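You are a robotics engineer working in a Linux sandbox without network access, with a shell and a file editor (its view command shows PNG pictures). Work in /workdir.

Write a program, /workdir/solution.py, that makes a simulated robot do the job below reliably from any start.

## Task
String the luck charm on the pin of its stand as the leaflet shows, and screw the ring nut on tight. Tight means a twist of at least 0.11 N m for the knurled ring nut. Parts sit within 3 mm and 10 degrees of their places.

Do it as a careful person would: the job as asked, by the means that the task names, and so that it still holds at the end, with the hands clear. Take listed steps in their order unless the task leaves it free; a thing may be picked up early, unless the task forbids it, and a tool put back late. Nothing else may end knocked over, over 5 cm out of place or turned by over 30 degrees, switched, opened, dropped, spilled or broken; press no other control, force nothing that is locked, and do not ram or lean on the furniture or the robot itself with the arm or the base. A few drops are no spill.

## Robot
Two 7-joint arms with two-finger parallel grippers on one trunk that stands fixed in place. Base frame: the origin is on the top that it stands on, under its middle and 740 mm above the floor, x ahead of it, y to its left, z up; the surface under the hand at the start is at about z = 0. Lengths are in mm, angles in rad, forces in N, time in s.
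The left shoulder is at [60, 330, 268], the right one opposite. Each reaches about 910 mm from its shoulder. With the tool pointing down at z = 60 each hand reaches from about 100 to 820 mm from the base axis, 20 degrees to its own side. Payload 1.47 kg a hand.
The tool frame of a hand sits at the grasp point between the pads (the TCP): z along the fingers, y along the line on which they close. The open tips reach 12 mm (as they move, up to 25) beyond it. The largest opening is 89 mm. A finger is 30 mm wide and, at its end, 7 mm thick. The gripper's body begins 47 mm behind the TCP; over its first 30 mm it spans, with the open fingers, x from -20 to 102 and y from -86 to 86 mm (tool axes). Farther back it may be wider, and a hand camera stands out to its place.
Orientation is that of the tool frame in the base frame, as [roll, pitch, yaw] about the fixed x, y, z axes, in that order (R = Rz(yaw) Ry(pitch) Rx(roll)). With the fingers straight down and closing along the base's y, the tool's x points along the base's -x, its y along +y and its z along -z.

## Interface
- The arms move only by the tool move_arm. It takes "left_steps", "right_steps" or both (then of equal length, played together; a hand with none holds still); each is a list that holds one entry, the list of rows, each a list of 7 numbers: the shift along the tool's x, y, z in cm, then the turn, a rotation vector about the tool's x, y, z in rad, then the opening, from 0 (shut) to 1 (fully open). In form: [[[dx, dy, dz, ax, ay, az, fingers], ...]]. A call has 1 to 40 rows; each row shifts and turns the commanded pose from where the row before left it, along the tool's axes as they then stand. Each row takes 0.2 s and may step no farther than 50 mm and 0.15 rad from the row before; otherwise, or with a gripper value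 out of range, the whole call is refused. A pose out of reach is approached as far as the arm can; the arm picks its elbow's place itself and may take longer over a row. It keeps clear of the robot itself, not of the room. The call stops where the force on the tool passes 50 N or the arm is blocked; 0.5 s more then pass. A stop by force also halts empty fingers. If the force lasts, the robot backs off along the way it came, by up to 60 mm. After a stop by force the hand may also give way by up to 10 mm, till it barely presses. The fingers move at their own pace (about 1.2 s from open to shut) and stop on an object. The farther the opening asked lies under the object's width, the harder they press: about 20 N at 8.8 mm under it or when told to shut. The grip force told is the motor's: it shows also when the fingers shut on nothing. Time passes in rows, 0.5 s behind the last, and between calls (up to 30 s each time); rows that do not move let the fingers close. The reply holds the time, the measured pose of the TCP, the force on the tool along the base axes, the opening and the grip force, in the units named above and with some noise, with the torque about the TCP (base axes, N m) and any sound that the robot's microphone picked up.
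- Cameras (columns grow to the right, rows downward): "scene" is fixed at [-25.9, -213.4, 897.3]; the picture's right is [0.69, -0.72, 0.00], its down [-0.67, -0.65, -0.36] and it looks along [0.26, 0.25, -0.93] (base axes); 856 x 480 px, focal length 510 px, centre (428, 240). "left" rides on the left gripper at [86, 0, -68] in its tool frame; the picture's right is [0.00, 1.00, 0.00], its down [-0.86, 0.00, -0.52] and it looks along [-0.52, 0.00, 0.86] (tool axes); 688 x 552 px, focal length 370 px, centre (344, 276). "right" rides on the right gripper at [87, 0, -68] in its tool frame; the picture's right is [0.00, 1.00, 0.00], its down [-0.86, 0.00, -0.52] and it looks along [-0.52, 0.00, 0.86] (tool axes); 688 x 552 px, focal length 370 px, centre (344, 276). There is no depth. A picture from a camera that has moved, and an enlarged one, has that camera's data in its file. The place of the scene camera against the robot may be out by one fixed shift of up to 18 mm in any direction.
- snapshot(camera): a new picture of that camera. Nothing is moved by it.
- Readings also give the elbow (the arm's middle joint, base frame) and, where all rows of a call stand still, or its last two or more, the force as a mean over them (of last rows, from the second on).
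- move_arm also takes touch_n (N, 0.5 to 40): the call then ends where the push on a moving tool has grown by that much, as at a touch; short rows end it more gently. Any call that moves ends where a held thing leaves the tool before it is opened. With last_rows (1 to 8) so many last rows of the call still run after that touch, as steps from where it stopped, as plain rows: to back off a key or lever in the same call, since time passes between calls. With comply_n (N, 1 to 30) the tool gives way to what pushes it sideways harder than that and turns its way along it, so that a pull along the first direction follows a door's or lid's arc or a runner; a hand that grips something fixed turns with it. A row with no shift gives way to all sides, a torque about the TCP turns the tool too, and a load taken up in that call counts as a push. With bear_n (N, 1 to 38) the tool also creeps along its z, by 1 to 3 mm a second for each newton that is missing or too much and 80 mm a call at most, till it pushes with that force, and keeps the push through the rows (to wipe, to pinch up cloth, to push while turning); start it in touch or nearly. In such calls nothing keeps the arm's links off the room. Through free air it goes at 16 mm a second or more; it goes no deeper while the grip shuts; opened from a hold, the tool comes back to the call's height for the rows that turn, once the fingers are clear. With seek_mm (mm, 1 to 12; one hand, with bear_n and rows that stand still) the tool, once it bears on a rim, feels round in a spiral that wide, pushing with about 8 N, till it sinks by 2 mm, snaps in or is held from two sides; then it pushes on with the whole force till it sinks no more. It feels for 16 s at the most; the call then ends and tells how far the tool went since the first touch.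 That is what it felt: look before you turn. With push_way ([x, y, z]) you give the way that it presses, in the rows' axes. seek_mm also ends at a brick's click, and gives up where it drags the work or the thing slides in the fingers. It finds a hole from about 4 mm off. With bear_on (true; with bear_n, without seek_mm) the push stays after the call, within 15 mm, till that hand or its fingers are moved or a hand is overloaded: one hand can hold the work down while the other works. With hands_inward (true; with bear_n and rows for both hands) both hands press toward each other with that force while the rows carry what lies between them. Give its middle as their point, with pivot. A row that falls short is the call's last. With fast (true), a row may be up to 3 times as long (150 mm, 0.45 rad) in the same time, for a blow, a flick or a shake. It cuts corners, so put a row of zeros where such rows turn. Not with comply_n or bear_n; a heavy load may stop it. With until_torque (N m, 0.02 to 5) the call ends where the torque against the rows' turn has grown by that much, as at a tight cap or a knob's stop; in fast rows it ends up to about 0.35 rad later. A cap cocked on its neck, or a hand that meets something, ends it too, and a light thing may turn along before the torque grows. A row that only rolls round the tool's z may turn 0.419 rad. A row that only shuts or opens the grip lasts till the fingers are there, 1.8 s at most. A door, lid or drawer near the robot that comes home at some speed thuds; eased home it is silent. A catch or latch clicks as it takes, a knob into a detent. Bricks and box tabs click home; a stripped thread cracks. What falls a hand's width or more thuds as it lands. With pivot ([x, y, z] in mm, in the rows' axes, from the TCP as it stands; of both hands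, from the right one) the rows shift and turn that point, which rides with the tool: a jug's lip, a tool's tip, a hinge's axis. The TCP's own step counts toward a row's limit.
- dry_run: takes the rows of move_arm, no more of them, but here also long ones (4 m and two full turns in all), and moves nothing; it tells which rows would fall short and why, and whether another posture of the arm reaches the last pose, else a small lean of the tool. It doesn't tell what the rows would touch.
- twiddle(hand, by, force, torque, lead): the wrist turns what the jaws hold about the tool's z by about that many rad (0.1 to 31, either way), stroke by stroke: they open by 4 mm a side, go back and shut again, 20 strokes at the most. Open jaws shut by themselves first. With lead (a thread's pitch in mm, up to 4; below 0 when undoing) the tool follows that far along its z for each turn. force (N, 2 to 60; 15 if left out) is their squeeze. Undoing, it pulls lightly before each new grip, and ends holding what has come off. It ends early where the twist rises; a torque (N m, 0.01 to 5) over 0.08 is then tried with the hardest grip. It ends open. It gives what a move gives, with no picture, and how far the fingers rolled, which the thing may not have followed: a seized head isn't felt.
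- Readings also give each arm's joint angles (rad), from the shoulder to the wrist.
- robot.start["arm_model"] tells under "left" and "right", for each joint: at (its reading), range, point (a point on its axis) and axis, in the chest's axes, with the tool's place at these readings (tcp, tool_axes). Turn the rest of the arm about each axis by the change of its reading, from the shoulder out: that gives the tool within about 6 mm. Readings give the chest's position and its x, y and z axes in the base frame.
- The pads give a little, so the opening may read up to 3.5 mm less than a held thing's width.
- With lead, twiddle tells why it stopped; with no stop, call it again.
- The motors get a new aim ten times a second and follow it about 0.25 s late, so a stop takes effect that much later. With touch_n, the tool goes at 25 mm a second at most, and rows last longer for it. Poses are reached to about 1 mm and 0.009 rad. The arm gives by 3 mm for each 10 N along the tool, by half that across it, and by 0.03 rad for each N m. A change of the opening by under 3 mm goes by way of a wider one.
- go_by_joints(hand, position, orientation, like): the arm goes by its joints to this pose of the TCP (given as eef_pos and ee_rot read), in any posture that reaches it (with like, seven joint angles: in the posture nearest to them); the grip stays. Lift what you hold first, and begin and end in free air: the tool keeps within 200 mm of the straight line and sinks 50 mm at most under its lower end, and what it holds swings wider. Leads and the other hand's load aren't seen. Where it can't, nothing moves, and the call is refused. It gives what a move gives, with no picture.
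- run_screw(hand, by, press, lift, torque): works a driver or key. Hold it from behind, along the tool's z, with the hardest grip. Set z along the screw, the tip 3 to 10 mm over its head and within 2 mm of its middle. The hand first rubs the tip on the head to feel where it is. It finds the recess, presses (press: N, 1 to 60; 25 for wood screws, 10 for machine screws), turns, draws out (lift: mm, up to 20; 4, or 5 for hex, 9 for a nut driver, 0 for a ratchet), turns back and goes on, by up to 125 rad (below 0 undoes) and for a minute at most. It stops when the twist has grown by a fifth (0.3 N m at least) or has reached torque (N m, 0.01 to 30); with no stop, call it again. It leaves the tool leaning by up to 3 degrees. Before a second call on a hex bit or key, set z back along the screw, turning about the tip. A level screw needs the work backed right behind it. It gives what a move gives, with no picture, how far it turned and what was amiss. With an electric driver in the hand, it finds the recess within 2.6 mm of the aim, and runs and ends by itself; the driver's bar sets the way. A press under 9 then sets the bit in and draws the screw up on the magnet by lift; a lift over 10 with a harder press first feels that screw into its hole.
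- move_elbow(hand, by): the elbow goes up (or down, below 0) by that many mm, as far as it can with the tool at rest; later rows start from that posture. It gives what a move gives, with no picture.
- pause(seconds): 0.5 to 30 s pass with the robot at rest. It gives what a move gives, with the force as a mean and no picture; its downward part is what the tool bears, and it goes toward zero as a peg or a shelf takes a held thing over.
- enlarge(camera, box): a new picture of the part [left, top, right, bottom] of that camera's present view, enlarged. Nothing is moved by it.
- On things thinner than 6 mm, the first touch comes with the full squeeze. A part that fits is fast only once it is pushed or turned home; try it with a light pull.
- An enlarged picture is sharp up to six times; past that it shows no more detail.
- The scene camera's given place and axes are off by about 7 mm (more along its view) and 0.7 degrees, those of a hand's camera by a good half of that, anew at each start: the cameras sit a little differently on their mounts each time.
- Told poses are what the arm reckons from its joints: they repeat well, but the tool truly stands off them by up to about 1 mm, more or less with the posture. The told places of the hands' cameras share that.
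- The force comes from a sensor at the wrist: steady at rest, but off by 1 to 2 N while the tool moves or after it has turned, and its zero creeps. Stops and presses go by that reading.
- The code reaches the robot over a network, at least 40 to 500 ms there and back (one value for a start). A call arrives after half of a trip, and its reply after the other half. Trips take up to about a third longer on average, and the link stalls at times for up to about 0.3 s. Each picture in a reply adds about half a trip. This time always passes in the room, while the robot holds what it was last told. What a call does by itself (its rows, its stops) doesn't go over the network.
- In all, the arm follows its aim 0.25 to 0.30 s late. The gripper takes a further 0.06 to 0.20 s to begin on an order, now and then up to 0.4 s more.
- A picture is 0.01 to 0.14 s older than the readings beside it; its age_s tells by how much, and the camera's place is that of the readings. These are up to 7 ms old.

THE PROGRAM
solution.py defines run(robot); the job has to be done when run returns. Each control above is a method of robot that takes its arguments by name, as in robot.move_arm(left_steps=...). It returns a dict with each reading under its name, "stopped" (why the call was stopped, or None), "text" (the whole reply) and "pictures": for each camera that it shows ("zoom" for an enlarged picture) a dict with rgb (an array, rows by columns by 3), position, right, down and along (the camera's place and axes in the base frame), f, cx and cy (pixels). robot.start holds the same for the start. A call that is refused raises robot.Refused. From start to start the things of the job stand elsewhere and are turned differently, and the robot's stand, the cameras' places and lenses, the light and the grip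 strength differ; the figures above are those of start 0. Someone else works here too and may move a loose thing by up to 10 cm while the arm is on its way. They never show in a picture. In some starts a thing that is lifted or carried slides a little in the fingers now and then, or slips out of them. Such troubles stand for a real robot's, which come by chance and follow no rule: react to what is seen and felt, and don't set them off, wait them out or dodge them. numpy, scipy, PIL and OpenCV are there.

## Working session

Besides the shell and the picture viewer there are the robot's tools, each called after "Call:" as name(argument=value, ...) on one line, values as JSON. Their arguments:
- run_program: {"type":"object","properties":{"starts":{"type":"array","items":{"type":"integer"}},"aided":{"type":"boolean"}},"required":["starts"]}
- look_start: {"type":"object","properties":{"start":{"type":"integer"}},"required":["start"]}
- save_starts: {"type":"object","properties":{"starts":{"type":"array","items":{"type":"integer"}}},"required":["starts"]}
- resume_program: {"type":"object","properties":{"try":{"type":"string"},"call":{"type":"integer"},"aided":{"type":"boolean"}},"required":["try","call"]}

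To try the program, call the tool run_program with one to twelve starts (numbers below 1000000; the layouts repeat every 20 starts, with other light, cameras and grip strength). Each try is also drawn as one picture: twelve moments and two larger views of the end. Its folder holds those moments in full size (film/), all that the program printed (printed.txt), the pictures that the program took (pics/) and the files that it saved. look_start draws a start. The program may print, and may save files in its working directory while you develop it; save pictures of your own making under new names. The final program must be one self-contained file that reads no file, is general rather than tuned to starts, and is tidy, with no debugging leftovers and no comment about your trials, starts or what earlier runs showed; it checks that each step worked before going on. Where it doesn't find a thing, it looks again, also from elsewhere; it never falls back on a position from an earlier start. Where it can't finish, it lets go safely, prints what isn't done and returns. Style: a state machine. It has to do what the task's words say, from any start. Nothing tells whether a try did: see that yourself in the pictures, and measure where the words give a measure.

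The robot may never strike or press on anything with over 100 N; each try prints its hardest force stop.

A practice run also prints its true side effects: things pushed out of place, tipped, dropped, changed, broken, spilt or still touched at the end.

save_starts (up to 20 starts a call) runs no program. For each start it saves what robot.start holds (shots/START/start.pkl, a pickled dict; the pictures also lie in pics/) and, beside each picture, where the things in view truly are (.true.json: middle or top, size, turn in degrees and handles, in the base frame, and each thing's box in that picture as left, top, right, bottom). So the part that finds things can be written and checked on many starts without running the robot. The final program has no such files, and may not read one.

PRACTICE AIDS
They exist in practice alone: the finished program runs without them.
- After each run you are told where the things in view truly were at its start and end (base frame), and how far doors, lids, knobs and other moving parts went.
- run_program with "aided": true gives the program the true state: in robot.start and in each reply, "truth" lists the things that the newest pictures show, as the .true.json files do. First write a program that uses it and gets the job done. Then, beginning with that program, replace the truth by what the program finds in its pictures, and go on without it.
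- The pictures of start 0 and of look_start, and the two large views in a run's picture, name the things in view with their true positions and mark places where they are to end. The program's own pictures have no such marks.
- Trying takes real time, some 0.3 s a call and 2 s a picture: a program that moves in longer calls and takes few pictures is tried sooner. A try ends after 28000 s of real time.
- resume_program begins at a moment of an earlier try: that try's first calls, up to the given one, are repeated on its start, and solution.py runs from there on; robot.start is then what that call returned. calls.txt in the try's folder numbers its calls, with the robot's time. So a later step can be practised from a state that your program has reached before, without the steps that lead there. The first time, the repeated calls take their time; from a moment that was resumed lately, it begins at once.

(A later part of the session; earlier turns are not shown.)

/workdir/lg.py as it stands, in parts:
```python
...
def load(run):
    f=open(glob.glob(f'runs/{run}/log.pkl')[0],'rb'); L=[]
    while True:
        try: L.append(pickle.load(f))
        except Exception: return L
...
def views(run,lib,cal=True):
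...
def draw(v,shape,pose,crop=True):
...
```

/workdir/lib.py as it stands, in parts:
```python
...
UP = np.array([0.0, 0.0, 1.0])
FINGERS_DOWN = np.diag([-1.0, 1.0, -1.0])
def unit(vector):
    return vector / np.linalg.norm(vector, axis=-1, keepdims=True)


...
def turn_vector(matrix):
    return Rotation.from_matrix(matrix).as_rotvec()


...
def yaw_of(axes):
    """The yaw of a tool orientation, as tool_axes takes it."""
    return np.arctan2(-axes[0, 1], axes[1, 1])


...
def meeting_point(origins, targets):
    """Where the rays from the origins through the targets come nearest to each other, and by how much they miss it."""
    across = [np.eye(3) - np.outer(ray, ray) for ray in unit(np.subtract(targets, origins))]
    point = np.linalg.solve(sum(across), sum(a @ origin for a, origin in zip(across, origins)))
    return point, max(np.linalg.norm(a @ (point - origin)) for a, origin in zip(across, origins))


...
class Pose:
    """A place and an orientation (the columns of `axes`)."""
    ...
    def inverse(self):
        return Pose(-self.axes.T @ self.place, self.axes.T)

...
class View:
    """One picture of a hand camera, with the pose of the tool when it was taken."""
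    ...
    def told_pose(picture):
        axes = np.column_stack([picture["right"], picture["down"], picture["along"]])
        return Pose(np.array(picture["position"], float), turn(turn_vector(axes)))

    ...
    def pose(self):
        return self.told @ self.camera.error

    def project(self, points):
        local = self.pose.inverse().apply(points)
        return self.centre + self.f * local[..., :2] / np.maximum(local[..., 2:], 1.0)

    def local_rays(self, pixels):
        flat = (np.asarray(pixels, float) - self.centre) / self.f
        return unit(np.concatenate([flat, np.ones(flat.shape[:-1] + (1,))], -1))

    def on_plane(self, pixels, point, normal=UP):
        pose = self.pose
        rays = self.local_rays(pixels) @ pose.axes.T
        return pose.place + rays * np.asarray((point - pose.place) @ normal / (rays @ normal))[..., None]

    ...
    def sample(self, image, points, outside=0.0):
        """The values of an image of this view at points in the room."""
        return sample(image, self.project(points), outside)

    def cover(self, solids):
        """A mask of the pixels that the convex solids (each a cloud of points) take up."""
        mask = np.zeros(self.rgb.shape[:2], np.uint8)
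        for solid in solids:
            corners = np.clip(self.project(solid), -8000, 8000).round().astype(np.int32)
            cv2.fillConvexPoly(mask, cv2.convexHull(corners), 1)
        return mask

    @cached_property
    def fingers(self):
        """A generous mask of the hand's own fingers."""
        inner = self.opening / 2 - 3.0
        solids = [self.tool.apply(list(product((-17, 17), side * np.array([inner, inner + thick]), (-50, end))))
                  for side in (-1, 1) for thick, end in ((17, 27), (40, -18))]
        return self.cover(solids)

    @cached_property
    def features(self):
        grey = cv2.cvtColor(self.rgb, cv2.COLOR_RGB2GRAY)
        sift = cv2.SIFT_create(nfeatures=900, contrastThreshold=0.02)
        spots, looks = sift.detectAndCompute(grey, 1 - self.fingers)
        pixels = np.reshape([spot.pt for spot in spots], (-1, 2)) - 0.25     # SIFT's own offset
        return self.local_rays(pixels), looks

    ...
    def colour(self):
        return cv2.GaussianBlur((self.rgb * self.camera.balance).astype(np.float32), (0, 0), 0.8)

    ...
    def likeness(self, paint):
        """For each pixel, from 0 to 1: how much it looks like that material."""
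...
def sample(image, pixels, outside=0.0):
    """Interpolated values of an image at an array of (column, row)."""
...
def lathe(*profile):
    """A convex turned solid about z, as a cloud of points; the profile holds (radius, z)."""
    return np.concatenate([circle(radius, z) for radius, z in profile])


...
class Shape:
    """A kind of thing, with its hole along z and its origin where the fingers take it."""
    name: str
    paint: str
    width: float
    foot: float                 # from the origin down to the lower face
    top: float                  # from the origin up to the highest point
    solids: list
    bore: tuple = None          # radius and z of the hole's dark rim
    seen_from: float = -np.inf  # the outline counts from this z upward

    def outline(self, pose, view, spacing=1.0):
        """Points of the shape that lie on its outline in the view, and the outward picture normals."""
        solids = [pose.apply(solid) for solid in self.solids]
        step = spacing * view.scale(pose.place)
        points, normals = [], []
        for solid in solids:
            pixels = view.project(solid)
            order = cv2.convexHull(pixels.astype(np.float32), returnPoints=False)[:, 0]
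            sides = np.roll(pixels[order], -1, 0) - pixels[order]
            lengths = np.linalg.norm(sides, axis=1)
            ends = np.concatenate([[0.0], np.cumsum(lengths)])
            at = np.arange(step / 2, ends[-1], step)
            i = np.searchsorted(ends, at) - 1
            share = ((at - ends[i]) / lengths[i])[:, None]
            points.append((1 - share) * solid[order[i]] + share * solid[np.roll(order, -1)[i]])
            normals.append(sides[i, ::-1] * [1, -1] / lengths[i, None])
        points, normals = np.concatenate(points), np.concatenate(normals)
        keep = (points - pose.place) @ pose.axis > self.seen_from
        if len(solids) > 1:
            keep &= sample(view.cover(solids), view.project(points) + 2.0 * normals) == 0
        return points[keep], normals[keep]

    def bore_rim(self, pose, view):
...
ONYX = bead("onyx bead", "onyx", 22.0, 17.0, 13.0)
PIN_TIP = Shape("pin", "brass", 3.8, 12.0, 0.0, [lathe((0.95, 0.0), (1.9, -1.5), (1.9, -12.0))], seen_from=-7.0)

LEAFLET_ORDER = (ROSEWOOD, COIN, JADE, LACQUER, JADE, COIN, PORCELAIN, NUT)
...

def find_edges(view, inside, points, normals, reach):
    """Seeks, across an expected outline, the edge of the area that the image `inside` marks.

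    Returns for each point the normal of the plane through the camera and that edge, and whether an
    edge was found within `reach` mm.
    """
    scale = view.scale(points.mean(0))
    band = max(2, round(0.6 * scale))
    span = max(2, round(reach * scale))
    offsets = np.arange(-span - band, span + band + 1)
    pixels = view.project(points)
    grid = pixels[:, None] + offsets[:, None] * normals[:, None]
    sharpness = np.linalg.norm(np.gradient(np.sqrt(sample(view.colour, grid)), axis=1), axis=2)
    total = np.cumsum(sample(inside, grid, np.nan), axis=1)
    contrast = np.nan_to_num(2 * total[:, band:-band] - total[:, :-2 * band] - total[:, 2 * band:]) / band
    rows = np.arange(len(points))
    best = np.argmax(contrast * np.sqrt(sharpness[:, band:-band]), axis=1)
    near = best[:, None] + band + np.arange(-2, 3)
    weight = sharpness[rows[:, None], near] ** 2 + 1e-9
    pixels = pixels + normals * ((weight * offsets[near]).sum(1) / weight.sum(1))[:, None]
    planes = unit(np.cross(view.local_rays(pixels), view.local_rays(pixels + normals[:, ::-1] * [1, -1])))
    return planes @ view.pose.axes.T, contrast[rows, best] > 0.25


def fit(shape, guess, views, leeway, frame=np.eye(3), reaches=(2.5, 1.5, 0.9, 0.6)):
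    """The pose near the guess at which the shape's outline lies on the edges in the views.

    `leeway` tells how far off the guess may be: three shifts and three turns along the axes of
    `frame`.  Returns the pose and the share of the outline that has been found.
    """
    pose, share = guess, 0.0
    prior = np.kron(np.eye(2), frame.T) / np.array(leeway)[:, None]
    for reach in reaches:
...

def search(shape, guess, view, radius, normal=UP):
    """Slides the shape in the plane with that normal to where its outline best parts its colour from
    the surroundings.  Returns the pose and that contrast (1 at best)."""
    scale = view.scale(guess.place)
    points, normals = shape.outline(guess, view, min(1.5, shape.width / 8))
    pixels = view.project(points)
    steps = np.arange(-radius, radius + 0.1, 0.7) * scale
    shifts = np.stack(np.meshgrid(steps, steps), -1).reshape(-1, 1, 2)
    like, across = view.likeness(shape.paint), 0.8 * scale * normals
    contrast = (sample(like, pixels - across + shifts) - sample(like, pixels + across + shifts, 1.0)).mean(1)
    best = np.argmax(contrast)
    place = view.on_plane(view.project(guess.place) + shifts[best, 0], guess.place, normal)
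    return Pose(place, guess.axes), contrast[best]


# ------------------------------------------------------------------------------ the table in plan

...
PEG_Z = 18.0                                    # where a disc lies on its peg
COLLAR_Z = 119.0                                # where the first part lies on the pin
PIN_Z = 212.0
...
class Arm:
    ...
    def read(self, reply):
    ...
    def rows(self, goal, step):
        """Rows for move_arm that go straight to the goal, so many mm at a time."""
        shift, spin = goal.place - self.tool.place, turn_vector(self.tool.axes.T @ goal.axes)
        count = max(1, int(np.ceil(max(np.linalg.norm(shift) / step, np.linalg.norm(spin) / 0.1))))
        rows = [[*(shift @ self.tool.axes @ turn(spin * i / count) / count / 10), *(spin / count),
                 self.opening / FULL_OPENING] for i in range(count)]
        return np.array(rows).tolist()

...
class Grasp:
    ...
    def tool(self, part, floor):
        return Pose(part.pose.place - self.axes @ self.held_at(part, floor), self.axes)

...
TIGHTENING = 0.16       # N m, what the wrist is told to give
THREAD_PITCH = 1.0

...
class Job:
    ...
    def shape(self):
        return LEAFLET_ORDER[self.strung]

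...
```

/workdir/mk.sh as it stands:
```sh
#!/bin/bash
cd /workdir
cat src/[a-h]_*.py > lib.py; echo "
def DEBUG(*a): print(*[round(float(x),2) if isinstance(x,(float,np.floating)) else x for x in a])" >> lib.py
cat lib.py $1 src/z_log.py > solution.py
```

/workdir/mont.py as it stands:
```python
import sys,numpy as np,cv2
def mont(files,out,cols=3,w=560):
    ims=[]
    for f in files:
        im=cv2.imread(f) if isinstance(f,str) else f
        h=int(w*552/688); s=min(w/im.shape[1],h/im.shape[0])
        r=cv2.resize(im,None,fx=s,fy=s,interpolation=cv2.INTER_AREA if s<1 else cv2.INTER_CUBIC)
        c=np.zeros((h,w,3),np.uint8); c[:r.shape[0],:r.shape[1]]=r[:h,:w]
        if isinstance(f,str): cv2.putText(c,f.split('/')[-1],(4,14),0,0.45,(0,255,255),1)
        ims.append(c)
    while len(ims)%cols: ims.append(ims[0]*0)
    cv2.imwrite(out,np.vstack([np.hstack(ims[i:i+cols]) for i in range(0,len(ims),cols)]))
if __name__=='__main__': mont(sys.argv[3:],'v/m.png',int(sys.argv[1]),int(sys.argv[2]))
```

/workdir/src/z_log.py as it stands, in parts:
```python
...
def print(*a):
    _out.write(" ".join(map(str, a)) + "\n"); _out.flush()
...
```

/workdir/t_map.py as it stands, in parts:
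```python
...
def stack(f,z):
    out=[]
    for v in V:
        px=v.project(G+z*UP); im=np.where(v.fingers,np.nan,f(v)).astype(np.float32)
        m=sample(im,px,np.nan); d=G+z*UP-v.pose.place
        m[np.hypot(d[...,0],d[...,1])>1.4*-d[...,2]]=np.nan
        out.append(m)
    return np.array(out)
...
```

```bash
cd /workdir && awk '/STATE THREAD/{n++} n>=1 && n<=3' runs/008_start2/out.txt | awk '/STATE THREAD/{p=1} /STATE INSP/{p=0} p' | grep -v -E "enlarge|snapshot" | sed -e 's/ T .* w / w /' -e 's/\[[-0-9. ]*\] *\(\[.stop\|$\)/\1/' -e 's/  */ /g' -e 's/move_arm//' | cut -c1-250 | awk '/^miss/{printf " %s",$0; next} {printf "\n%s",$0}' | grep -v "^held"
```

```text
STATE THREAD rosewood bead
 #49 80s  l 3 [282.3, 37.2, 260.9] F [0.0, -0.3, -0.1] w 23.5 22.6 
 #51 82s  l 4 [282.9, 39.0, 244.4] F [0.0, -0.2, -0.5] w 23.5 23.5  miss [-0.66 0.95 0.89] 
 #52 83s  l 2 [283.5, 37.9, 240.2] F [0.2, 0.0, -0.4] w 23.5 22.8  miss [-0.06 -0.15 -0.31] 
 #53 84s  l 2 [283.7, 37.9, 238.2] F [0.2, -0.2, -0.4] w 23.5 23.4  miss [ 0.14 -0.15 0.19] 
 #55 86s  l 17 {'touch_n': 2.5} [283.6, 37.3, 237.4] F [-0.4, 0.0, 0.9] w 23.5 23.2 ["stopped in row 5 (left hand): the force on the tool changed by as much as was asked; the commanded pose now lies on the row's line, as far along as the tool got"]
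depth -2.89
 #57 88s  l 2 [284.5, 38.3, 245.8] F [0.2, -0.2, 0.0] w 23.5 23.1 
 #59 89s  l 2 [282.0, 36.8, 243.0] F [-0.3, 0.2, -0.2] w 23.5 23.0  miss [-0.71 0.28 -0.45] 
 #60 90s  l 2 [282.8, 36.1, 240.9] F [-0.3, 0.6, -0.1] w 23.5 22.9  miss [ 0.09 -0.42 0.45] 
 #61 92s  l 2 [282.4, 36.8, 237.9] F [-0.2, 0.1, 0.1] w 23.5 23.1  miss [-0.31 0.28 -0.05] 
 #63 96s  l 17 {'touch_n': 2.5} [282.7, 36.6, 227.6] F [0.0, -0.6, -0.3] w 23.5 22.9 
depth 6.85
 #65 103s  l 30 {'touch_n': 5.0} [283.3, 36.5, 170.4] F [-0.1, 0.3, 0.4] w 23.5 23.5 
 #67 105s  l 1 [283.3, 36.5, 170.7] F [0.0, 0.4, 0.1] w 35.6 0.0 
STATE THREAD brass coin
 #92 150s  r 3 [282.7, 38.3, 257.5] F [-0.3, 0.0, -0.3] w 35.6 24.4 
 #94 152s  r 4 [283.3, 37.8, 245.3] F [-0.4, 0.1, -0.4] w 35.6 24.0  miss [-0.02 -1.83 0.12] 
 #95 153s  r 2 [283.9, 39.3, 242.4] F [-0.1, 0.3, -0.5] w 35.6 24.3  miss [ 0.58 -0.33 0.22] 
 #96 154s  r 2 [282.8, 39.8, 239.3] F [-0.1, 0.2, -0.7] w 35.6 25.1  miss [-0.52 0.17 -0.38] 
 #98 157s  r 17 {'touch_n': 2.5} [283.2, 40.1, 235.5] F [-0.2, -0.4, 0.8] w 35.6 24.4 ["stopped in row 9 (right hand): the force on the tool changed by as much as was asked; the commanded pose now lies on the row's line, as far along as the tool got"
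depth 0.68
 #100 159s  r 2 [283.0, 39.7, 243.2] F [-0.1, -0.1, -0.1] w 35.6 24.5 
 #102 160s  r 2 [282.9, 39.8, 245.0] F [-0.1, 0.0, -0.2] w 35.6 25.2  miss [-0.82 -1.67 -0.27] 
 #103 162s  r 2 [284.0, 41.9, 242.9] F [-0.3, -0.1, 0.1] w 35.6 24.8  miss [0.28 0.43 0.63] 
 #104 163s  r 2 [283.3, 41.2, 239.8] F [0.0, -0.2, 0.1] w 35.6 24.9  miss [-0.42 -0.27 0.03] 
 #106 166s  r 17 {'touch_n': 2.5} [283.3, 41.3, 235.5] F [-0.3, -0.2, 0.5] w 35.6 24.8 ["stopped in row 9 (right hand): the force on the tool changed by as much as was asked; the commanded pose now lies on the row's line, as far along as the tool got
depth 0.77
 #108 167s  r 2 [284.3, 41.0, 243.8] F [-0.1, 0.1, -0.3] w 35.6 24.7 
 #110 169s  r 2 [282.2, 37.0, 244.9] F [-0.1, 0.4, -0.1] w 35.6 24.8  miss [-0.8 -1.02 -0.44] 
 #111 170s  r 2 [283.3, 37.7, 242.9] F [0.1, 0.1, 0.1] w 35.6 24.7  miss [ 0.3 -0.32 0.56] 
 #112 171s  r 2 [283.3, 37.9, 239.7] F [-0.2, 0.2, 0.1] w 35.6 24.6  miss [ 0.3 -0.12 -0.14] 
 #114 176s  r 17 {'touch_n': 2.5} [282.7, 37.8, 228.8] F [-0.2, 0.1, -0.3] w 35.6 24.5 
depth 7.54
 #116 183s  r 30 {'touch_n': 5.0} [283.2, 38.1, 172.7] F [0.1, 0.0, -0.3] w 35.6 24.4 
 #118 184s  r 1 [283.2, 38.0, 172.8] F [0.1, 0.0, 0.0] w 46.9 0.0 
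STATE THREAD jade disc
 #142 224s  r 3 [283.5, 35.6, 258.2] F [0.3, 0.6, -2.0] w 38.5 27.3 
 #144 226s  r 4 [283.1, 36.5, 242.6] F [0.3, 0.6, -1.6] w 38.5 27.4  miss [-0.12 -0.66 0.19] 
 #145 227s  r 2 [283.4, 37.0, 239.1] F [0.3, 0.5, -1.7] w 38.5 27.3  miss [ 0.18 -0.16 -0.31] 
 #146 228s  r 2 [283.5, 37.0, 236.9] F [0.4, 0.6, -2.0] w 38.5 27.4  miss [ 0.28 -0.16 -0.01] 
 #148 232s  r 17 {'touch_n': 2.5} [283.3, 37.0, 230.6] F [-0.4, -0.1, -0.3] w 38.5 27.1 ["stopped in row 13 (right hand): the force on the tool changed by as much as was asked; the commanded pose now lies on the row's line, as far along as the tool g
depth 2.81
 #150 234s  r 2 [283.6, 37.0, 238.7] F [-0.2, 0.2, -0.3] w 38.5 27.0 
 #152 235s  r 2 [282.7, 37.8, 243.2] F [0.0, 0.0, -0.3] w 38.5 28.0  miss [ 0.49 -0.85 0.78] 
 #153 236s  r 2 [281.7, 38.4, 238.9] F [0.0, -0.1, -0.2] w 38.5 27.5  miss [-0.51 -0.25 -0.52] 
 #154 238s  r 2 [282.5, 39.3, 236.7] F [-0.3, -0.2, -0.1] w 38.5 27.6  miss [ 0.29 0.65 -0.22] 
 #156 241s  r 17 {'touch_n': 2.5} [282.6, 39.0, 232.3] F [0.2, 0.0, 0.4] w 38.5 27.4 ["stopped in row 11 (right hand): the force on the tool changed by as much as was asked; the commanded pose now lies on the row's line, as far along as the tool got"
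depth 1.12
 #158 242s  r 2 [282.6, 39.1, 240.3] F [0.1, 0.2, -0.2] w 38.5 27.5 
 #160 244s  r 2 [284.1, 34.5, 242.3] F [0.2, 0.1, -0.3] w 38.5 27.3  miss [-0.13 -1.18 -0.13] 
 #161 245s  r 2 [284.9, 35.7, 239.4] F [0.0, 0.0, -0.3] w 38.5 27.2  miss [ 0.67 0.02 -0.03] 
 #162 246s  r 2 [284.0, 35.2, 237.1] F [0.0, 0.0, -0.3] w 38.5 27.1  miss [-0.23 -0.48 0.17] 
 #164 251s  r 17 {'touch_n': 2.5} [283.8, 35.1, 227.5] F [-0.1, 0.4, -0.1] w 38.5 27.3 
depth 5.93
 #166 258s  r 29 {'touch_n': 5.0} [283.7, 35.6, 171.7] F [0.2, -0.1, -0.4] w 38.5 27.7 
 #168 259s  r 1 [283.6, 35.4, 171.6] F [0.0, -0.2, -0.1] w 49.9 0.1 
```

```bash
cd /workdir && python3 - <<'EOF'
from lg import *
import lib
from mont import mont
ims=[]
for r in ('008_start2','008_start12'):
    L,A,V=views(r,lib)
    ims+=[np.clip(v.rgb*v.camera.balance,0,255).astype(np.uint8)[...,::-1] for v in V if v.tag.startswith('CARRY')]
mont(ims,'v/m.png',5,330)
EOF
```

```text
(no output)
```

View /workdir/v/m.png

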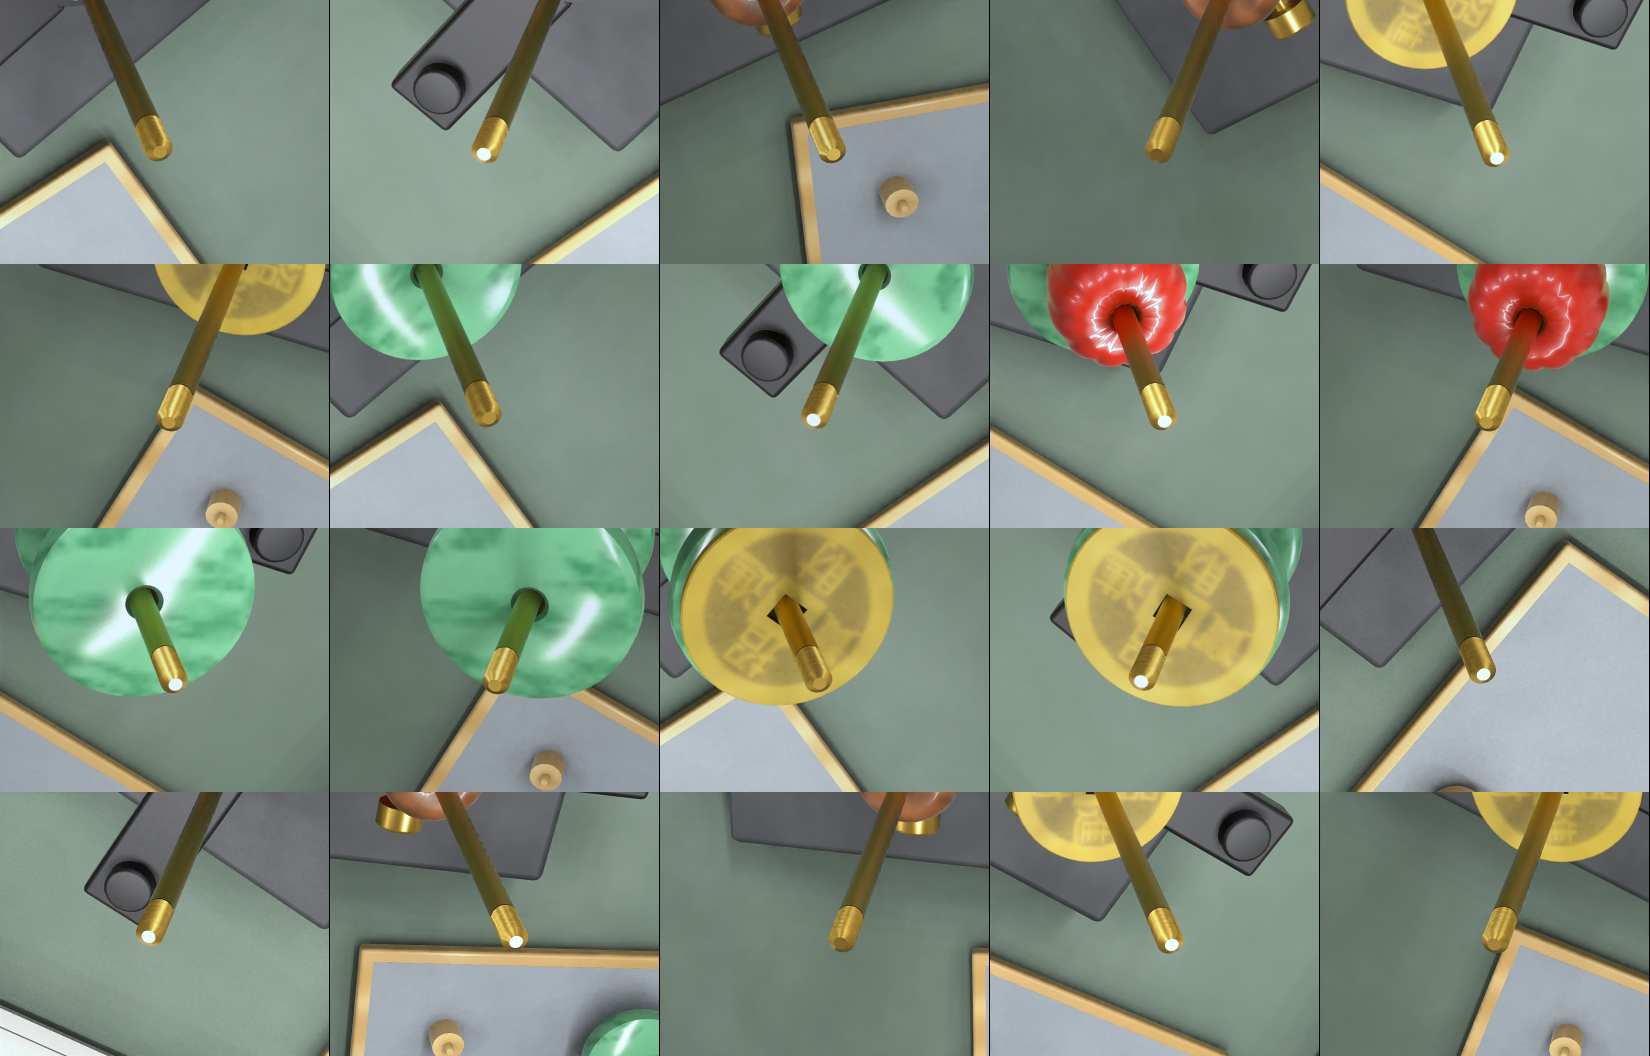

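```bash
cd /workdir && cat >> lg.py <<'EOF'
def episodes(V):
    """views grouped per fetched part"""
    E=[]; last=None
    for v in V:
        if v.tag.startswith('SURVEY'): continue
        st,n=v.tag.split(' ',1)
        if st=='APPROACH' and last!='APPROACH': E.append(dict(name=n))
        E[-1].setdefault(st,[]).append(v); last=st
    return E
def bgr(v,g=1): return np.clip(v.rgb*v.camera.balance*g,0,255).astype(np.uint8)[...,::-1].copy()
EOF
python3 - <<'EOF'
from lg import *
import lib
from lib import *
from mont import mont
SH={s.name:s for s in LEAFLET_ORDER}
ims=[]
for r,idx in (('008_start2',(0,1,2,3,6)),('008_start12',(0,))):
    L,A,V=views(r,lib); E=episodes(V)
    for i in idx:
        e=E[i]; sh=SH[e['name']]; rel=Pose(np.array([0,0,17.5]),FINGERS_DOWN)
        for v in (e['PICK'][0],e['PICK'][1],e['THREAD'][0]):
            g,c=search(sh,v.tool@rel,v,6,unit(v.pose.place-(v.tool@rel).place)); p,s=fit(sh,g,[v],(3,3,3,.03,.1,.3),v.tool.axes)
            print(sh.name,(v.tool.inverse()@p).place,round(s,2),end=' | '); ims.append(draw(v,sh,p))
        print()
mont(ims,'v/m.png',6,320)
EOF
```

```text
rosewood bead [-3.51  0.52 18.93] 0.71 | rosewood bead [-0.75 -0.75 16.53] 0.72 | rosewood bead [ 1.59 -0.81 14.69] 0.6 | 
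brass coin [-2.96 -0.14 18.74] 1.0 | brass coin [-3.02 -0.17 18.74] 0.86 | brass coin [-2.94 -0.18 22.37] 0.83 | 
jade disc [-0.42 -0.2  15.63] 0.91 | jade disc [-0.48 -0.14 15.77] 0.95 | jade disc [-0.54 -0.11 15.77] 0.97 | 
lacquer bead [-1.62  0.73 15.81] 0.68 | lacquer bead [ 0.55 -0.7  14.03] 0.7 | lacquer bead [ 0.6  -0.59 14.32] 0.65 | 
porcelain bead [-2.58  0.92 18.54] 0.7 | porcelain bead [-4.02 -0.55 19.74] 0.54 | porcelain bead [ 4.3  -0.98 12.77] 0.71 | 
rosewood bead [-1.69  0.98 16.91] 0.81 | rosewood bead [-0.51  0.33 16.85] 0.66 | rosewood bead [ 2.58  0.35 14.36] 0.64 | 
```

View /workdir/v/m.png

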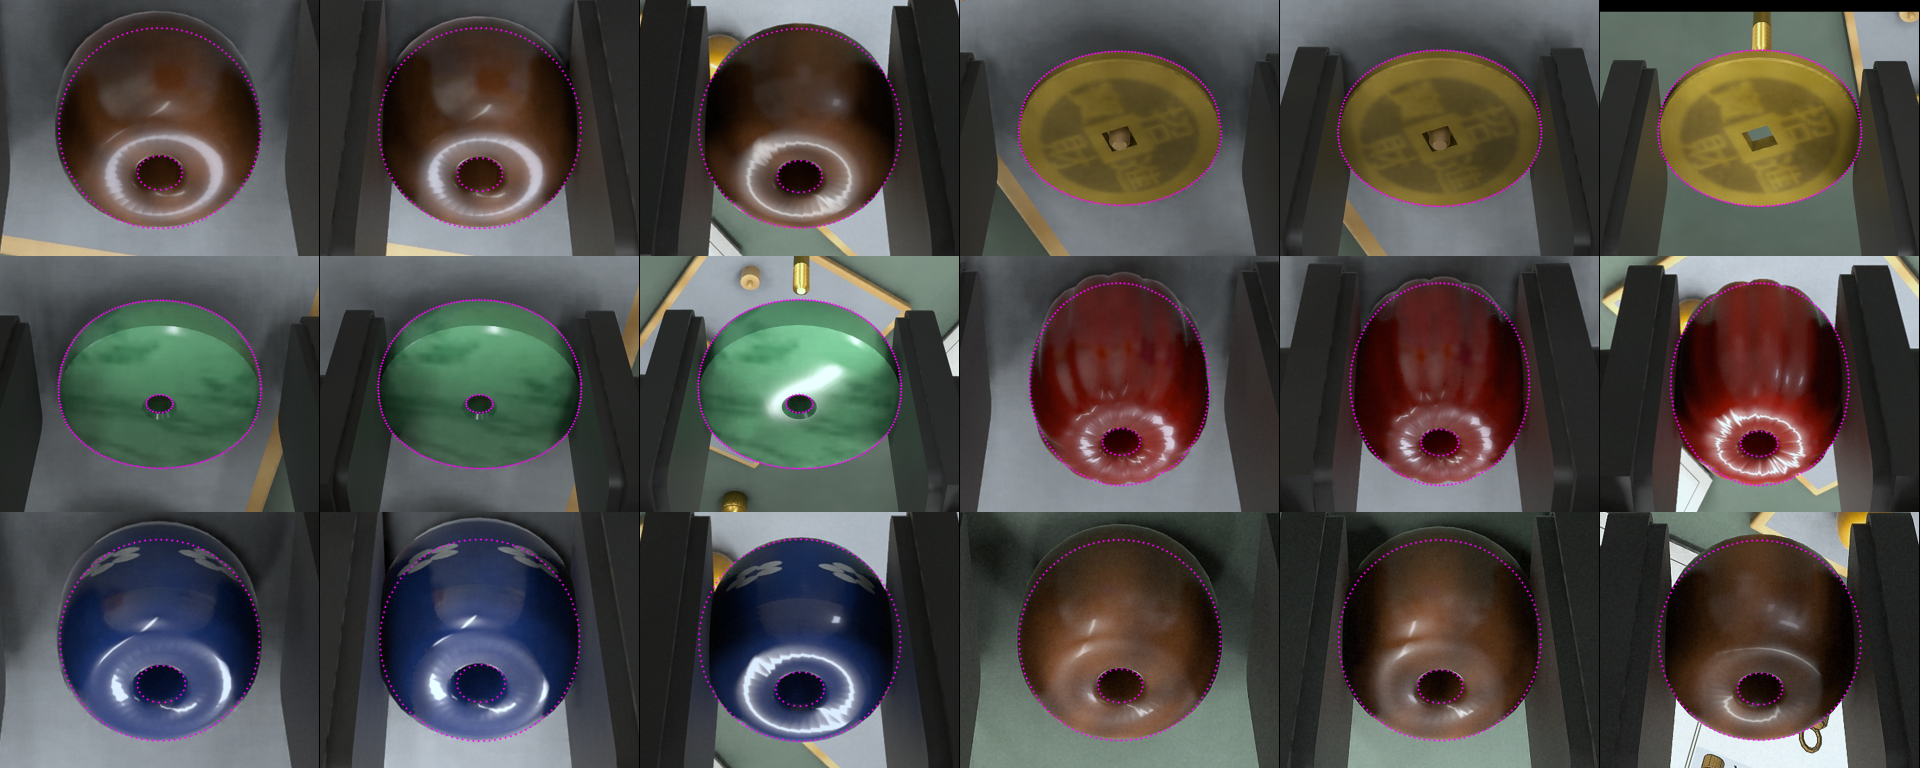

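```bash
cd /workdir && python3 - <<'EOF'
from lg import *
import lib
from lib import *
ims=[]
for r,c in (('008_start2',[283.3,36.7,212]),('008_start12',[296.2,-55.3,212])):
    L,A,V=views(r,lib)
    for v in [v for v in V if v.tag.startswith('CARRY')]:
        c=np.array(c,float); side=unit(np.cross(UP,c-v.pose.place))
        s,z=np.meshgrid(np.arange(-4.5,4.5,0.05),np.arange(5,-13,-0.05))
        im=v.sample(bgr(v),c+s[...,None]*side+z[...,None]*UP)
        for k in range(0,360,20): im[k,:5 if k%100 else 12]=255
        ims.append(im)
cv2.imwrite('v/m.png',np.vstack([np.hstack(ims[:10]),np.hstack(ims[10:20])]))
EOF
```

```text
(no output)
```

View /workdir/v/m.png

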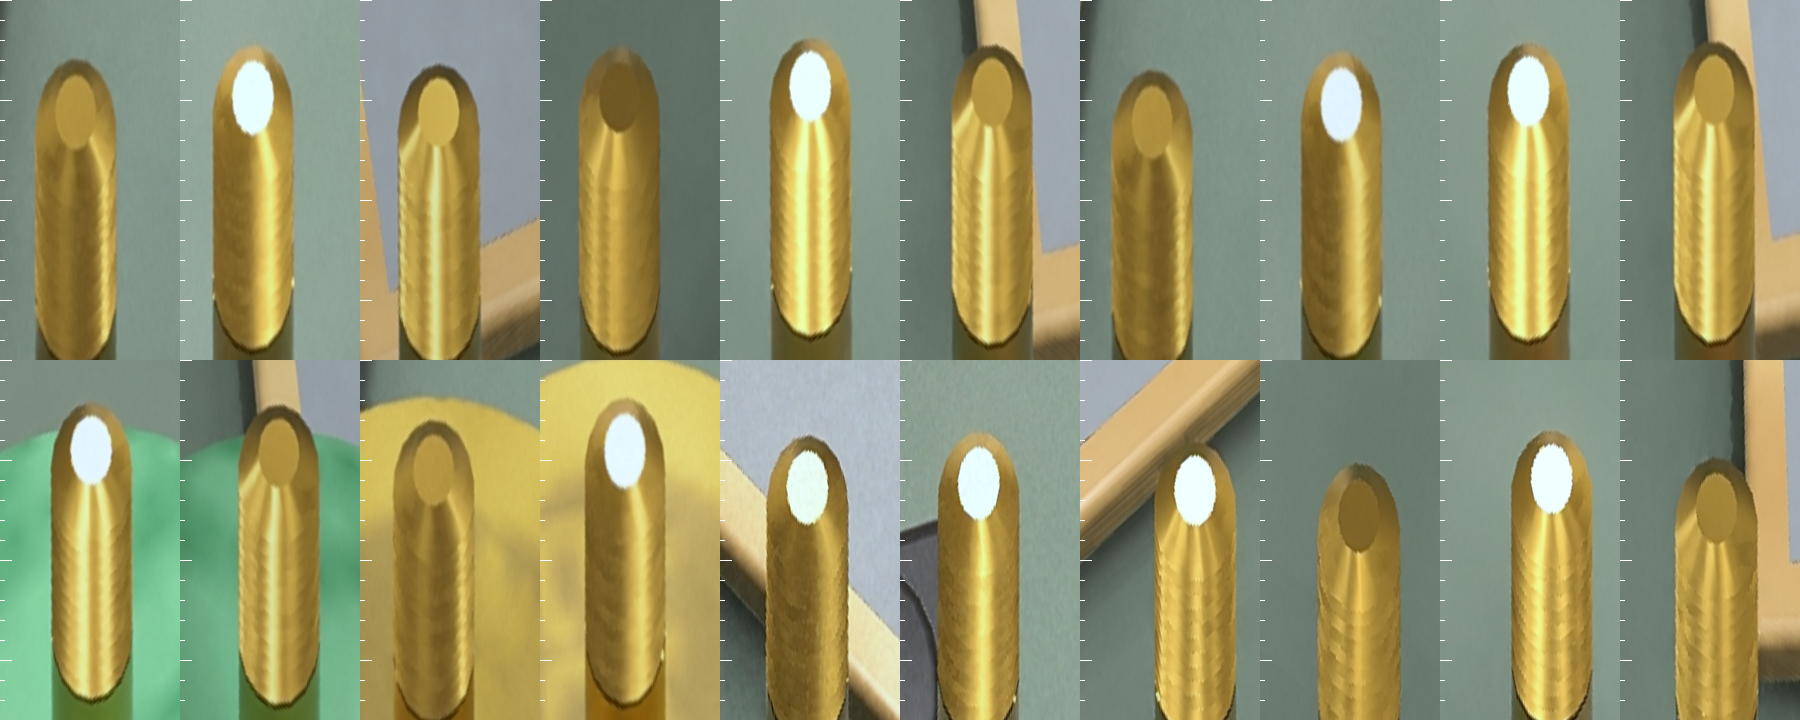

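```bash
cd /workdir && python3 - <<'EOF'
s=open('src/c_shape.py').read()
a=s.index('def find_edges'); b=s.index('def fit(')
s=s[:a]+'''def find_edges(view, inside, points, normals, reach):
    """Seeks a sharp edge across an expected outline, preferring that of the area which the image `inside` marks.

    Returns for each point the normal of the plane through the camera and that edge, and whether an
    edge was found within `reach` mm.
    """
    scale = view.scale(points.mean(0))
    band = max(2, round(0.6 * scale))
    span = max(2, round(reach * scale))
    offsets = np.arange(-span - band, span + band + 1)
    pixels, tangents = view.project(points), normals[:, ::-1] * [1, -1]
    grid = pixels[:, None] + offsets[:, None] * normals[:, None]
    tones = np.mean([sample(view.tone, grid + along * tangents[:, None], np.nan) for along in (-2, 0, 2)], axis=0)
    sharpness = np.nan_to_num(np.linalg.norm(np.gradient(tones, axis=1), axis=2))
    total = np.cumsum(sample(inside, grid), axis=1)
    contrast = (2 * total[:, band:-band] - total[:, :-2 * band] - total[:, 2 * band:]) / band
    merit = np.sqrt(sharpness[:, band:-band]) * (1.0 + contrast) * (1.0 - 0.4 * (offsets[band:-band] / span) ** 2)
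    rows, best = np.arange(len(points)), np.argmax(merit, axis=1)
    near = best[:, None] + band + np.arange(-2, 3)
    weight = sharpness[rows[:, None], near] ** 2 + 1e-9
    pixels = pixels + normals * ((weight * offsets[near]).sum(1) / weight.sum(1))[:, None]
    planes = unit(np.cross(view.local_rays(pixels), view.local_rays(pixels + tangents)))
    return planes @ view.pose.axes.T, sharpness[rows, best + band] > 2.5 * np.median(sharpness, axis=1) + 0.02


'''+s[b:]
a=s.index('def search(')
s=s[:a]+'''def search(shape, guess, view, radius, normal=UP):
    """Slides the shape in the plane with that normal to where its outline has its colour inside and
    another outside.  Returns the pose and that contrast (1 at best)."""
    scale, step = view.scale(guess.place), min(0.7, shape.width / 13)
    points, normals = shape.outline(guess, view, shape.width / 14)
    steps = np.arange(-radius, radius + 0.1, step) * scale
    shifts = np.stack(np.meshgrid(steps, steps), -1).reshape(-1, 1, 2)
    inner, outer = (view.project(points) + shifts + side * 1.1 * step * scale * normals for side in (-1, 1))
    jump = np.linalg.norm(sample(view.tone, inner) - sample(view.tone, outer, np.nan), axis=2)
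    like = view.likeness(shape.paint)
    contrast = np.nan_to_num(sample(like, inner) * (jump + 1.0 - sample(like, outer)) / (jump + 1.5)).mean(1)
    best = np.argmax(contrast)
    place = view.on_plane(view.project(guess.place) + shifts[best, 0], guess.place, normal)
    return Pose(place, guess.axes), contrast[best]

'''
s=s.replace('''Shape("pin", "brass", 3.8, 12.0, 0.0, [lathe((0.95, 0.0), (1.9, -1.5), (1.9, -12.0))], seen_from=-7.0)''','''Shape("pin", "brass", 4.0, 9.0, 0.0, [lathe((1.0, 0.0), (2.02, -1.1), (2.02, -9.0))])''')
s=s.replace('''    seen_from: float = -np.inf  # the outline counts from this z upward
''','')
s=s.replace('''        keep = (points - pose.place) @ pose.axis > self.seen_from
        if len(solids) > 1:
            keep &= sample(view.cover(solids), view.project(points) + 2.0 * normals) == 0
        return points[keep], normals[keep]''','''        if len(solids) > 1:
            outside = sample(view.cover(solids), view.project(points) + 2.0 * normals) == 0
            return points[outside], normals[outside]
        return points, normals''')
open('src/c_shape.py','w').write(s)
s=open('src/b_camera.py').read()
s=s.replace('''    @cached_property
    def darkness(self):
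        return -np.log(self.colour.mean(2) + 5.0)
''','''    @cached_property
    def tone(self):
        return np.sqrt(self.colour)

    @cached_property
    def darkness(self):
        return -np.log(self.colour.mean(2) + 5.0)
''')
open('src/b_camera.py','w').write(s)
EOF
sed -i 's/COLLAR_Z = 119.0/COLLAR_Z = 118.0/' src/d_scene.py; sed -i 's/THREAD_PITCH = 1.0/THREAD_PITCH = 0.7/' src/g_job.py
./mk.sh; cat > t_pin.py <<'EOF'
from lg import *
import lib
from lib import *
for r,c in (('008_start2',[281.8,36.7,212]),('008_start12',[295,-54.5,212])):
    L,A,V=views(r,lib)
    for e in episodes(V):
        if 'CARRY' not in e: continue
        T=[];o=[]
        for v in e['CARRY']:
            g,k=search(PIN_TIP,Pose(np.array(c,float),np.eye(3)),v,9); p,s=fit(PIN_TIP,g,[v],(3,3,.01,.001,.001,.001),reaches=(.5,.3)); T.append(p.place); o+=[k,s,L[v.n][2]['pictures']['zoom']['age_s']]
            r0=L[v.n-1][2]; o+=list(v.tool.place-r0[v.hand+'_eef_pos'])
        print(v.hand[0],round(yaw_of(v.tool.axes),1),*meeting_point([v.pose.place for v in e['CARRY']],T)[:1],(T[0]-T[1])@v.tool.axes[:,:2],np.array(o))
EOF
python3 t_pin.py
```

```text
l 1.1 [283.96  36.18 212.22] [-0.36  0.12] [ 0.87  0.93  0.04  0.22 -0.7  -0.07  0.89  1.    0.04  0.52 -1.19 -0.39]
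r -1.8 [282.71  36.81 211.9 ] [-0.1  -0.05] [ 0.87  1.    0.02  0.3   1.77  0.12  0.88  1.    0.01  0.36  1.86 -0.27]
r -1.0 [283.41  36.66 212.54] [-0.16  0.27] [ 0.85  0.97  0.01 -0.59  0.92  0.02  0.88  0.95  0.04 -0.45  0.92  0.04]
l 1.1 [284.18  36.81 210.71] [-0.18 -0.64] [ 0.87  0.95  0.01  0.37 -0.58 -0.45  0.88  0.98  0.04  0.15 -0.98 -0.65]
r -1.0 [283.52  36.46 212.14] [0.04 0.07] [ 0.86  0.98  0.02 -0.3   1.01 -0.05  0.87  1.    0.05 -0.04  0.92  0.07]
r -1.0 [283.75  36.49 211.92] [ 0.1  -0.04] [ 0.92  0.97  0.03 -0.26  0.96  0.19  0.91  0.98  0.03  0.18  1.55  0.48]
l 1.1 [285.41  35.8  203.92] [ 7.56 -4.37] [ 0.67  0.8   0.04  0.19 -0.64 -0.33  0.73  1.    0.03 -0.12 -0.35 -0.35]
l 0.6 [295.99 -55.88 211.69] [-0.23 -0.16] [ 0.85  0.98  0.02  0.31 -0.38  0.06  0.89  0.97  0.04 -0.39  0.09  0.04]
r -1.5 [297.04 -54.32 211.56] [ 0.06 -0.23] [ 0.84  0.84  0.05 -0.41  1.23 -0.26  0.88  1.    0.04 -0.75  1.02 -0.13]
r -1.1 [296.52 -54.17 211.92] [-0.18 -0.04] [ 0.89  1.    0.05 -0.61  0.71 -0.01  0.85  0.97  0.03 -0.79  0.84 -0.21]
```

```bash
cd /workdir && python3 - <<'EOF'
from lg import *
import lib
from lib import *
L=load('008_start2')
def tool(r,h): return Pose(np.array(r[h+'_eef_pos']),Rotation.from_euler('xyz',r[h+'_ee_rot']).as_matrix())
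h='right'
m0=tool(L[0][2],h).inverse()@View.told_pose(L[0][2]['pictures'][h]); print(m0.place,{k:v for k,v in L[0][2]['pictures'][h].items() if k!='rgb'})
for i,(n,k,r,t) in enumerate(L[:170]):
    if n in('snapshot','enlarge') and k['camera']==h:
        p=list(r['pictures'].values())[0]
        j=i
        while 'right_eef_pos' not in L[j][2]: j-=1
        T=tool(L[j][2],h); m=T.inverse()@View.told_pose(p)
        print(i,n[:4],L[j][0][:4],i-j,T.place.round(),round(yaw_of(T.axes),1),round(L[j][2][h+'_joint angles'][6],1),m.place,turn_vector(m.axes@m0.axes.T)*1000)
EOF
```

```text
[ 85.8    0.81 -67.8 ] {'position': array([ 355.5, -222.6,  420.8]), 'right': array([-0.,  1., -0.]), 'down': array([0.86, 0.  , 0.52]), 'along': array([ 0.52, -0.  , -0.86]), 'f': 369.6, 'cx': 344.0, 'cy': 276.0, 'age_s': 0.023}
7 snap go_b 1 [ 300. -330.  305.] -0.7 -2.6 [ 86.76   0.96 -67.79] [-1.02  0.39 -0.2 ]
9 snap go_b 1 [ 300. -130.  306.] -0.0 -2.7 [ 86.51   1.28 -67.45] [-2.03 -4.66 -0.74]
11 snap go_b 1 [280. -30. 305.] -0.1 -2.4 [ 85.51   0.48 -68.08] [-0.89  0.99  0.05]
13 snap go_b 1 [ 320. -120.  305.] -1.7 -1.3 [ 87.25   0.41 -67.16] [-2.24 -0.25 -3.39]
15 snap go_b 1 [ 349. -230.  305.] 3.0 0.4 [ 87.91  -0.82 -68.26] [-1.3   2.34  1.97]
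17 snap go_b 1 [ 300. -330.  305.] 1.4 2.1 [ 85.68  -0.92 -68.22] [-0.49  2.33 -1.  ]
76 enla move 1 [ 336. -101.  208.] -2.0 -0.6 [ 87.64   0.62 -68.28] [-1.48  2.72  0.23]
78 enla move 1 [ 334. -101.   88.] -2.0 -0.6 [ 87.61   0.38 -68.08] [-0.68  2.11 -1.23]
82 enla move 1 [335. -99.  38.] -2.0 -0.5 [ 87.6    0.47 -67.7 ] [-3.08  1.29 -1.53]
84 enla move 1 [335. -99.  38.] -2.0 -0.5 [ 87.57   0.45 -67.89] [-0.93  1.68 -1.15]
89 enla move 1 [244.  30. 282.] -1.8 -0.4 [ 87.48   0.65 -68.06] [-2.06  1.77  0.4 ]
91 enla move 1 [312.  13. 282.] -1.8 -0.5 [ 87.57   0.51 -67.66] [-2.41  1.67 -1.3 ]
93 enla move 1 [283.  38. 258.] -1.8 -0.4 [ 87.34   0.36 -67.84] [-3.08 -0.05 -0.42]
97 enla move 1 [283.  40. 239.] -1.8 -0.4 [ 87.61   0.48 -67.84] [-3.15 -0.11 -0.04]
99 enla move 1 [283.  40. 236.] -1.8 -0.4 [ 87.47   0.31 -67.74] [-3.17 -0.18 -0.09]
101 enla move 1 [283.  40. 243.] -1.8 -0.4 [ 87.71   0.6  -67.84] [-1.63  0.28  0.27]
105 enla move 1 [283.  41. 240.] -1.8 -0.4 [ 87.63   0.55 -67.84] [-2.6   2.12  0.7 ]
107 enla move 1 [283.  41. 236.] -1.8 -0.4 [ 87.28   0.83 -67.93] [-2.77  1.97  0.86]
109 enla move 1 [284.  41. 244.] -1.8 -0.4 [ 87.3    0.75 -67.66] [-3.08  0.56  0.91]
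113 enla move 1 [283.  38. 240.] -1.8 -0.4 [ 87.17   0.56 -67.74] [-1.25  0.59 -0.77]
115 enla move 1 [283.  38. 229.] -1.8 -0.4 [ 87.69   0.76 -67.54] [-1.83  0.39  1.06]
117 snap move 1 [283.  38. 173.] -1.8 -0.4 [ 87.38   0.79 -67.74] [-1.43  0.98  0.91]
121 enla move 1 [283.  39. 260.] -1.8 -0.4 [ 87.46   0.67 -67.64] [-1.29  0.48  1.1 ]
126 enla move 1 [ 408. -100.  208.] -1.4 -1.1 [ 87.13   0.59 -68.07] [-3.18  1.6  -0.42]
128 enla move 1 [ 405. -102.   88.] -1.4 -1.1 [ 86.95   0.75 -68.2 ] [-2.86 -0.08 -0.43]
132 enla move 1 [ 405. -101.   38.] -1.4 -1.1 [ 87.04   0.77 -67.8 ] [-2.89  0.28 -0.43]
134 enla move 1 [ 405. -101.   39.] -1.4 -1.1 [ 87.14   0.78 -67.7 ] [-2.82  0.39 -0.47]
139 enla move 1 [262.   4. 282.] -1.0 -1.3 [ 86.89   0.77 -67.83] [-0.72  0.09 -0.21]
141 enla move 1 [320.  43. 282.] -1.0 -1.2 [ 86.8    0.74 -67.86] [-1.94  0.22 -0.98]
143 enla move 1 [284.  36. 258.] -1.0 -1.2 [ 86.81   1.17 -67.95] [-1.75  0.31  0.41]
147 enla move 1 [284.  37. 237.] -1.0 -1.2 [ 86.96   1.22 -67.87] [-1.64 -0.82  0.57]
149 enla move 1 [283.  37. 231.] -1.0 -1.2 [ 86.65   1.14 -67.66] [-1.2  -0.97  0.77]
151 enla move 1 [284.  37. 239.] -1.0 -1.2 [ 86.93   1.09 -67.77] [-1.48 -1.05  0.34]
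155 enla move 1 [282.  39. 237.] -1.0 -1.2 [ 86.42   1.21 -67.77] [-1.09 -0.53  0.44]
157 enla move 1 [283.  39. 232.] -1.0 -1.2 [ 86.74   1.36 -67.96] [-0.37  0.62  0.38]
159 enla move 1 [283.  39. 240.] -1.0 -1.2 [ 86.75   1.08 -67.77] [-1.24 -0.2   0.49]
163 enla move 1 [284.  35. 237.] -1.0 -1.2 [ 86.64   1.05 -67.95] [-1.37 -0.29  0.21]
165 enla move 1 [284.  35. 228.] -1.0 -1.2 [ 86.75   1.25 -67.85] [-1.5   0.03  0.17]
167 snap move 1 [284.  36. 172.] -1.0 -1.2 [ 86.67   0.83 -67.75] [-1.17  0.16  0.04]
```

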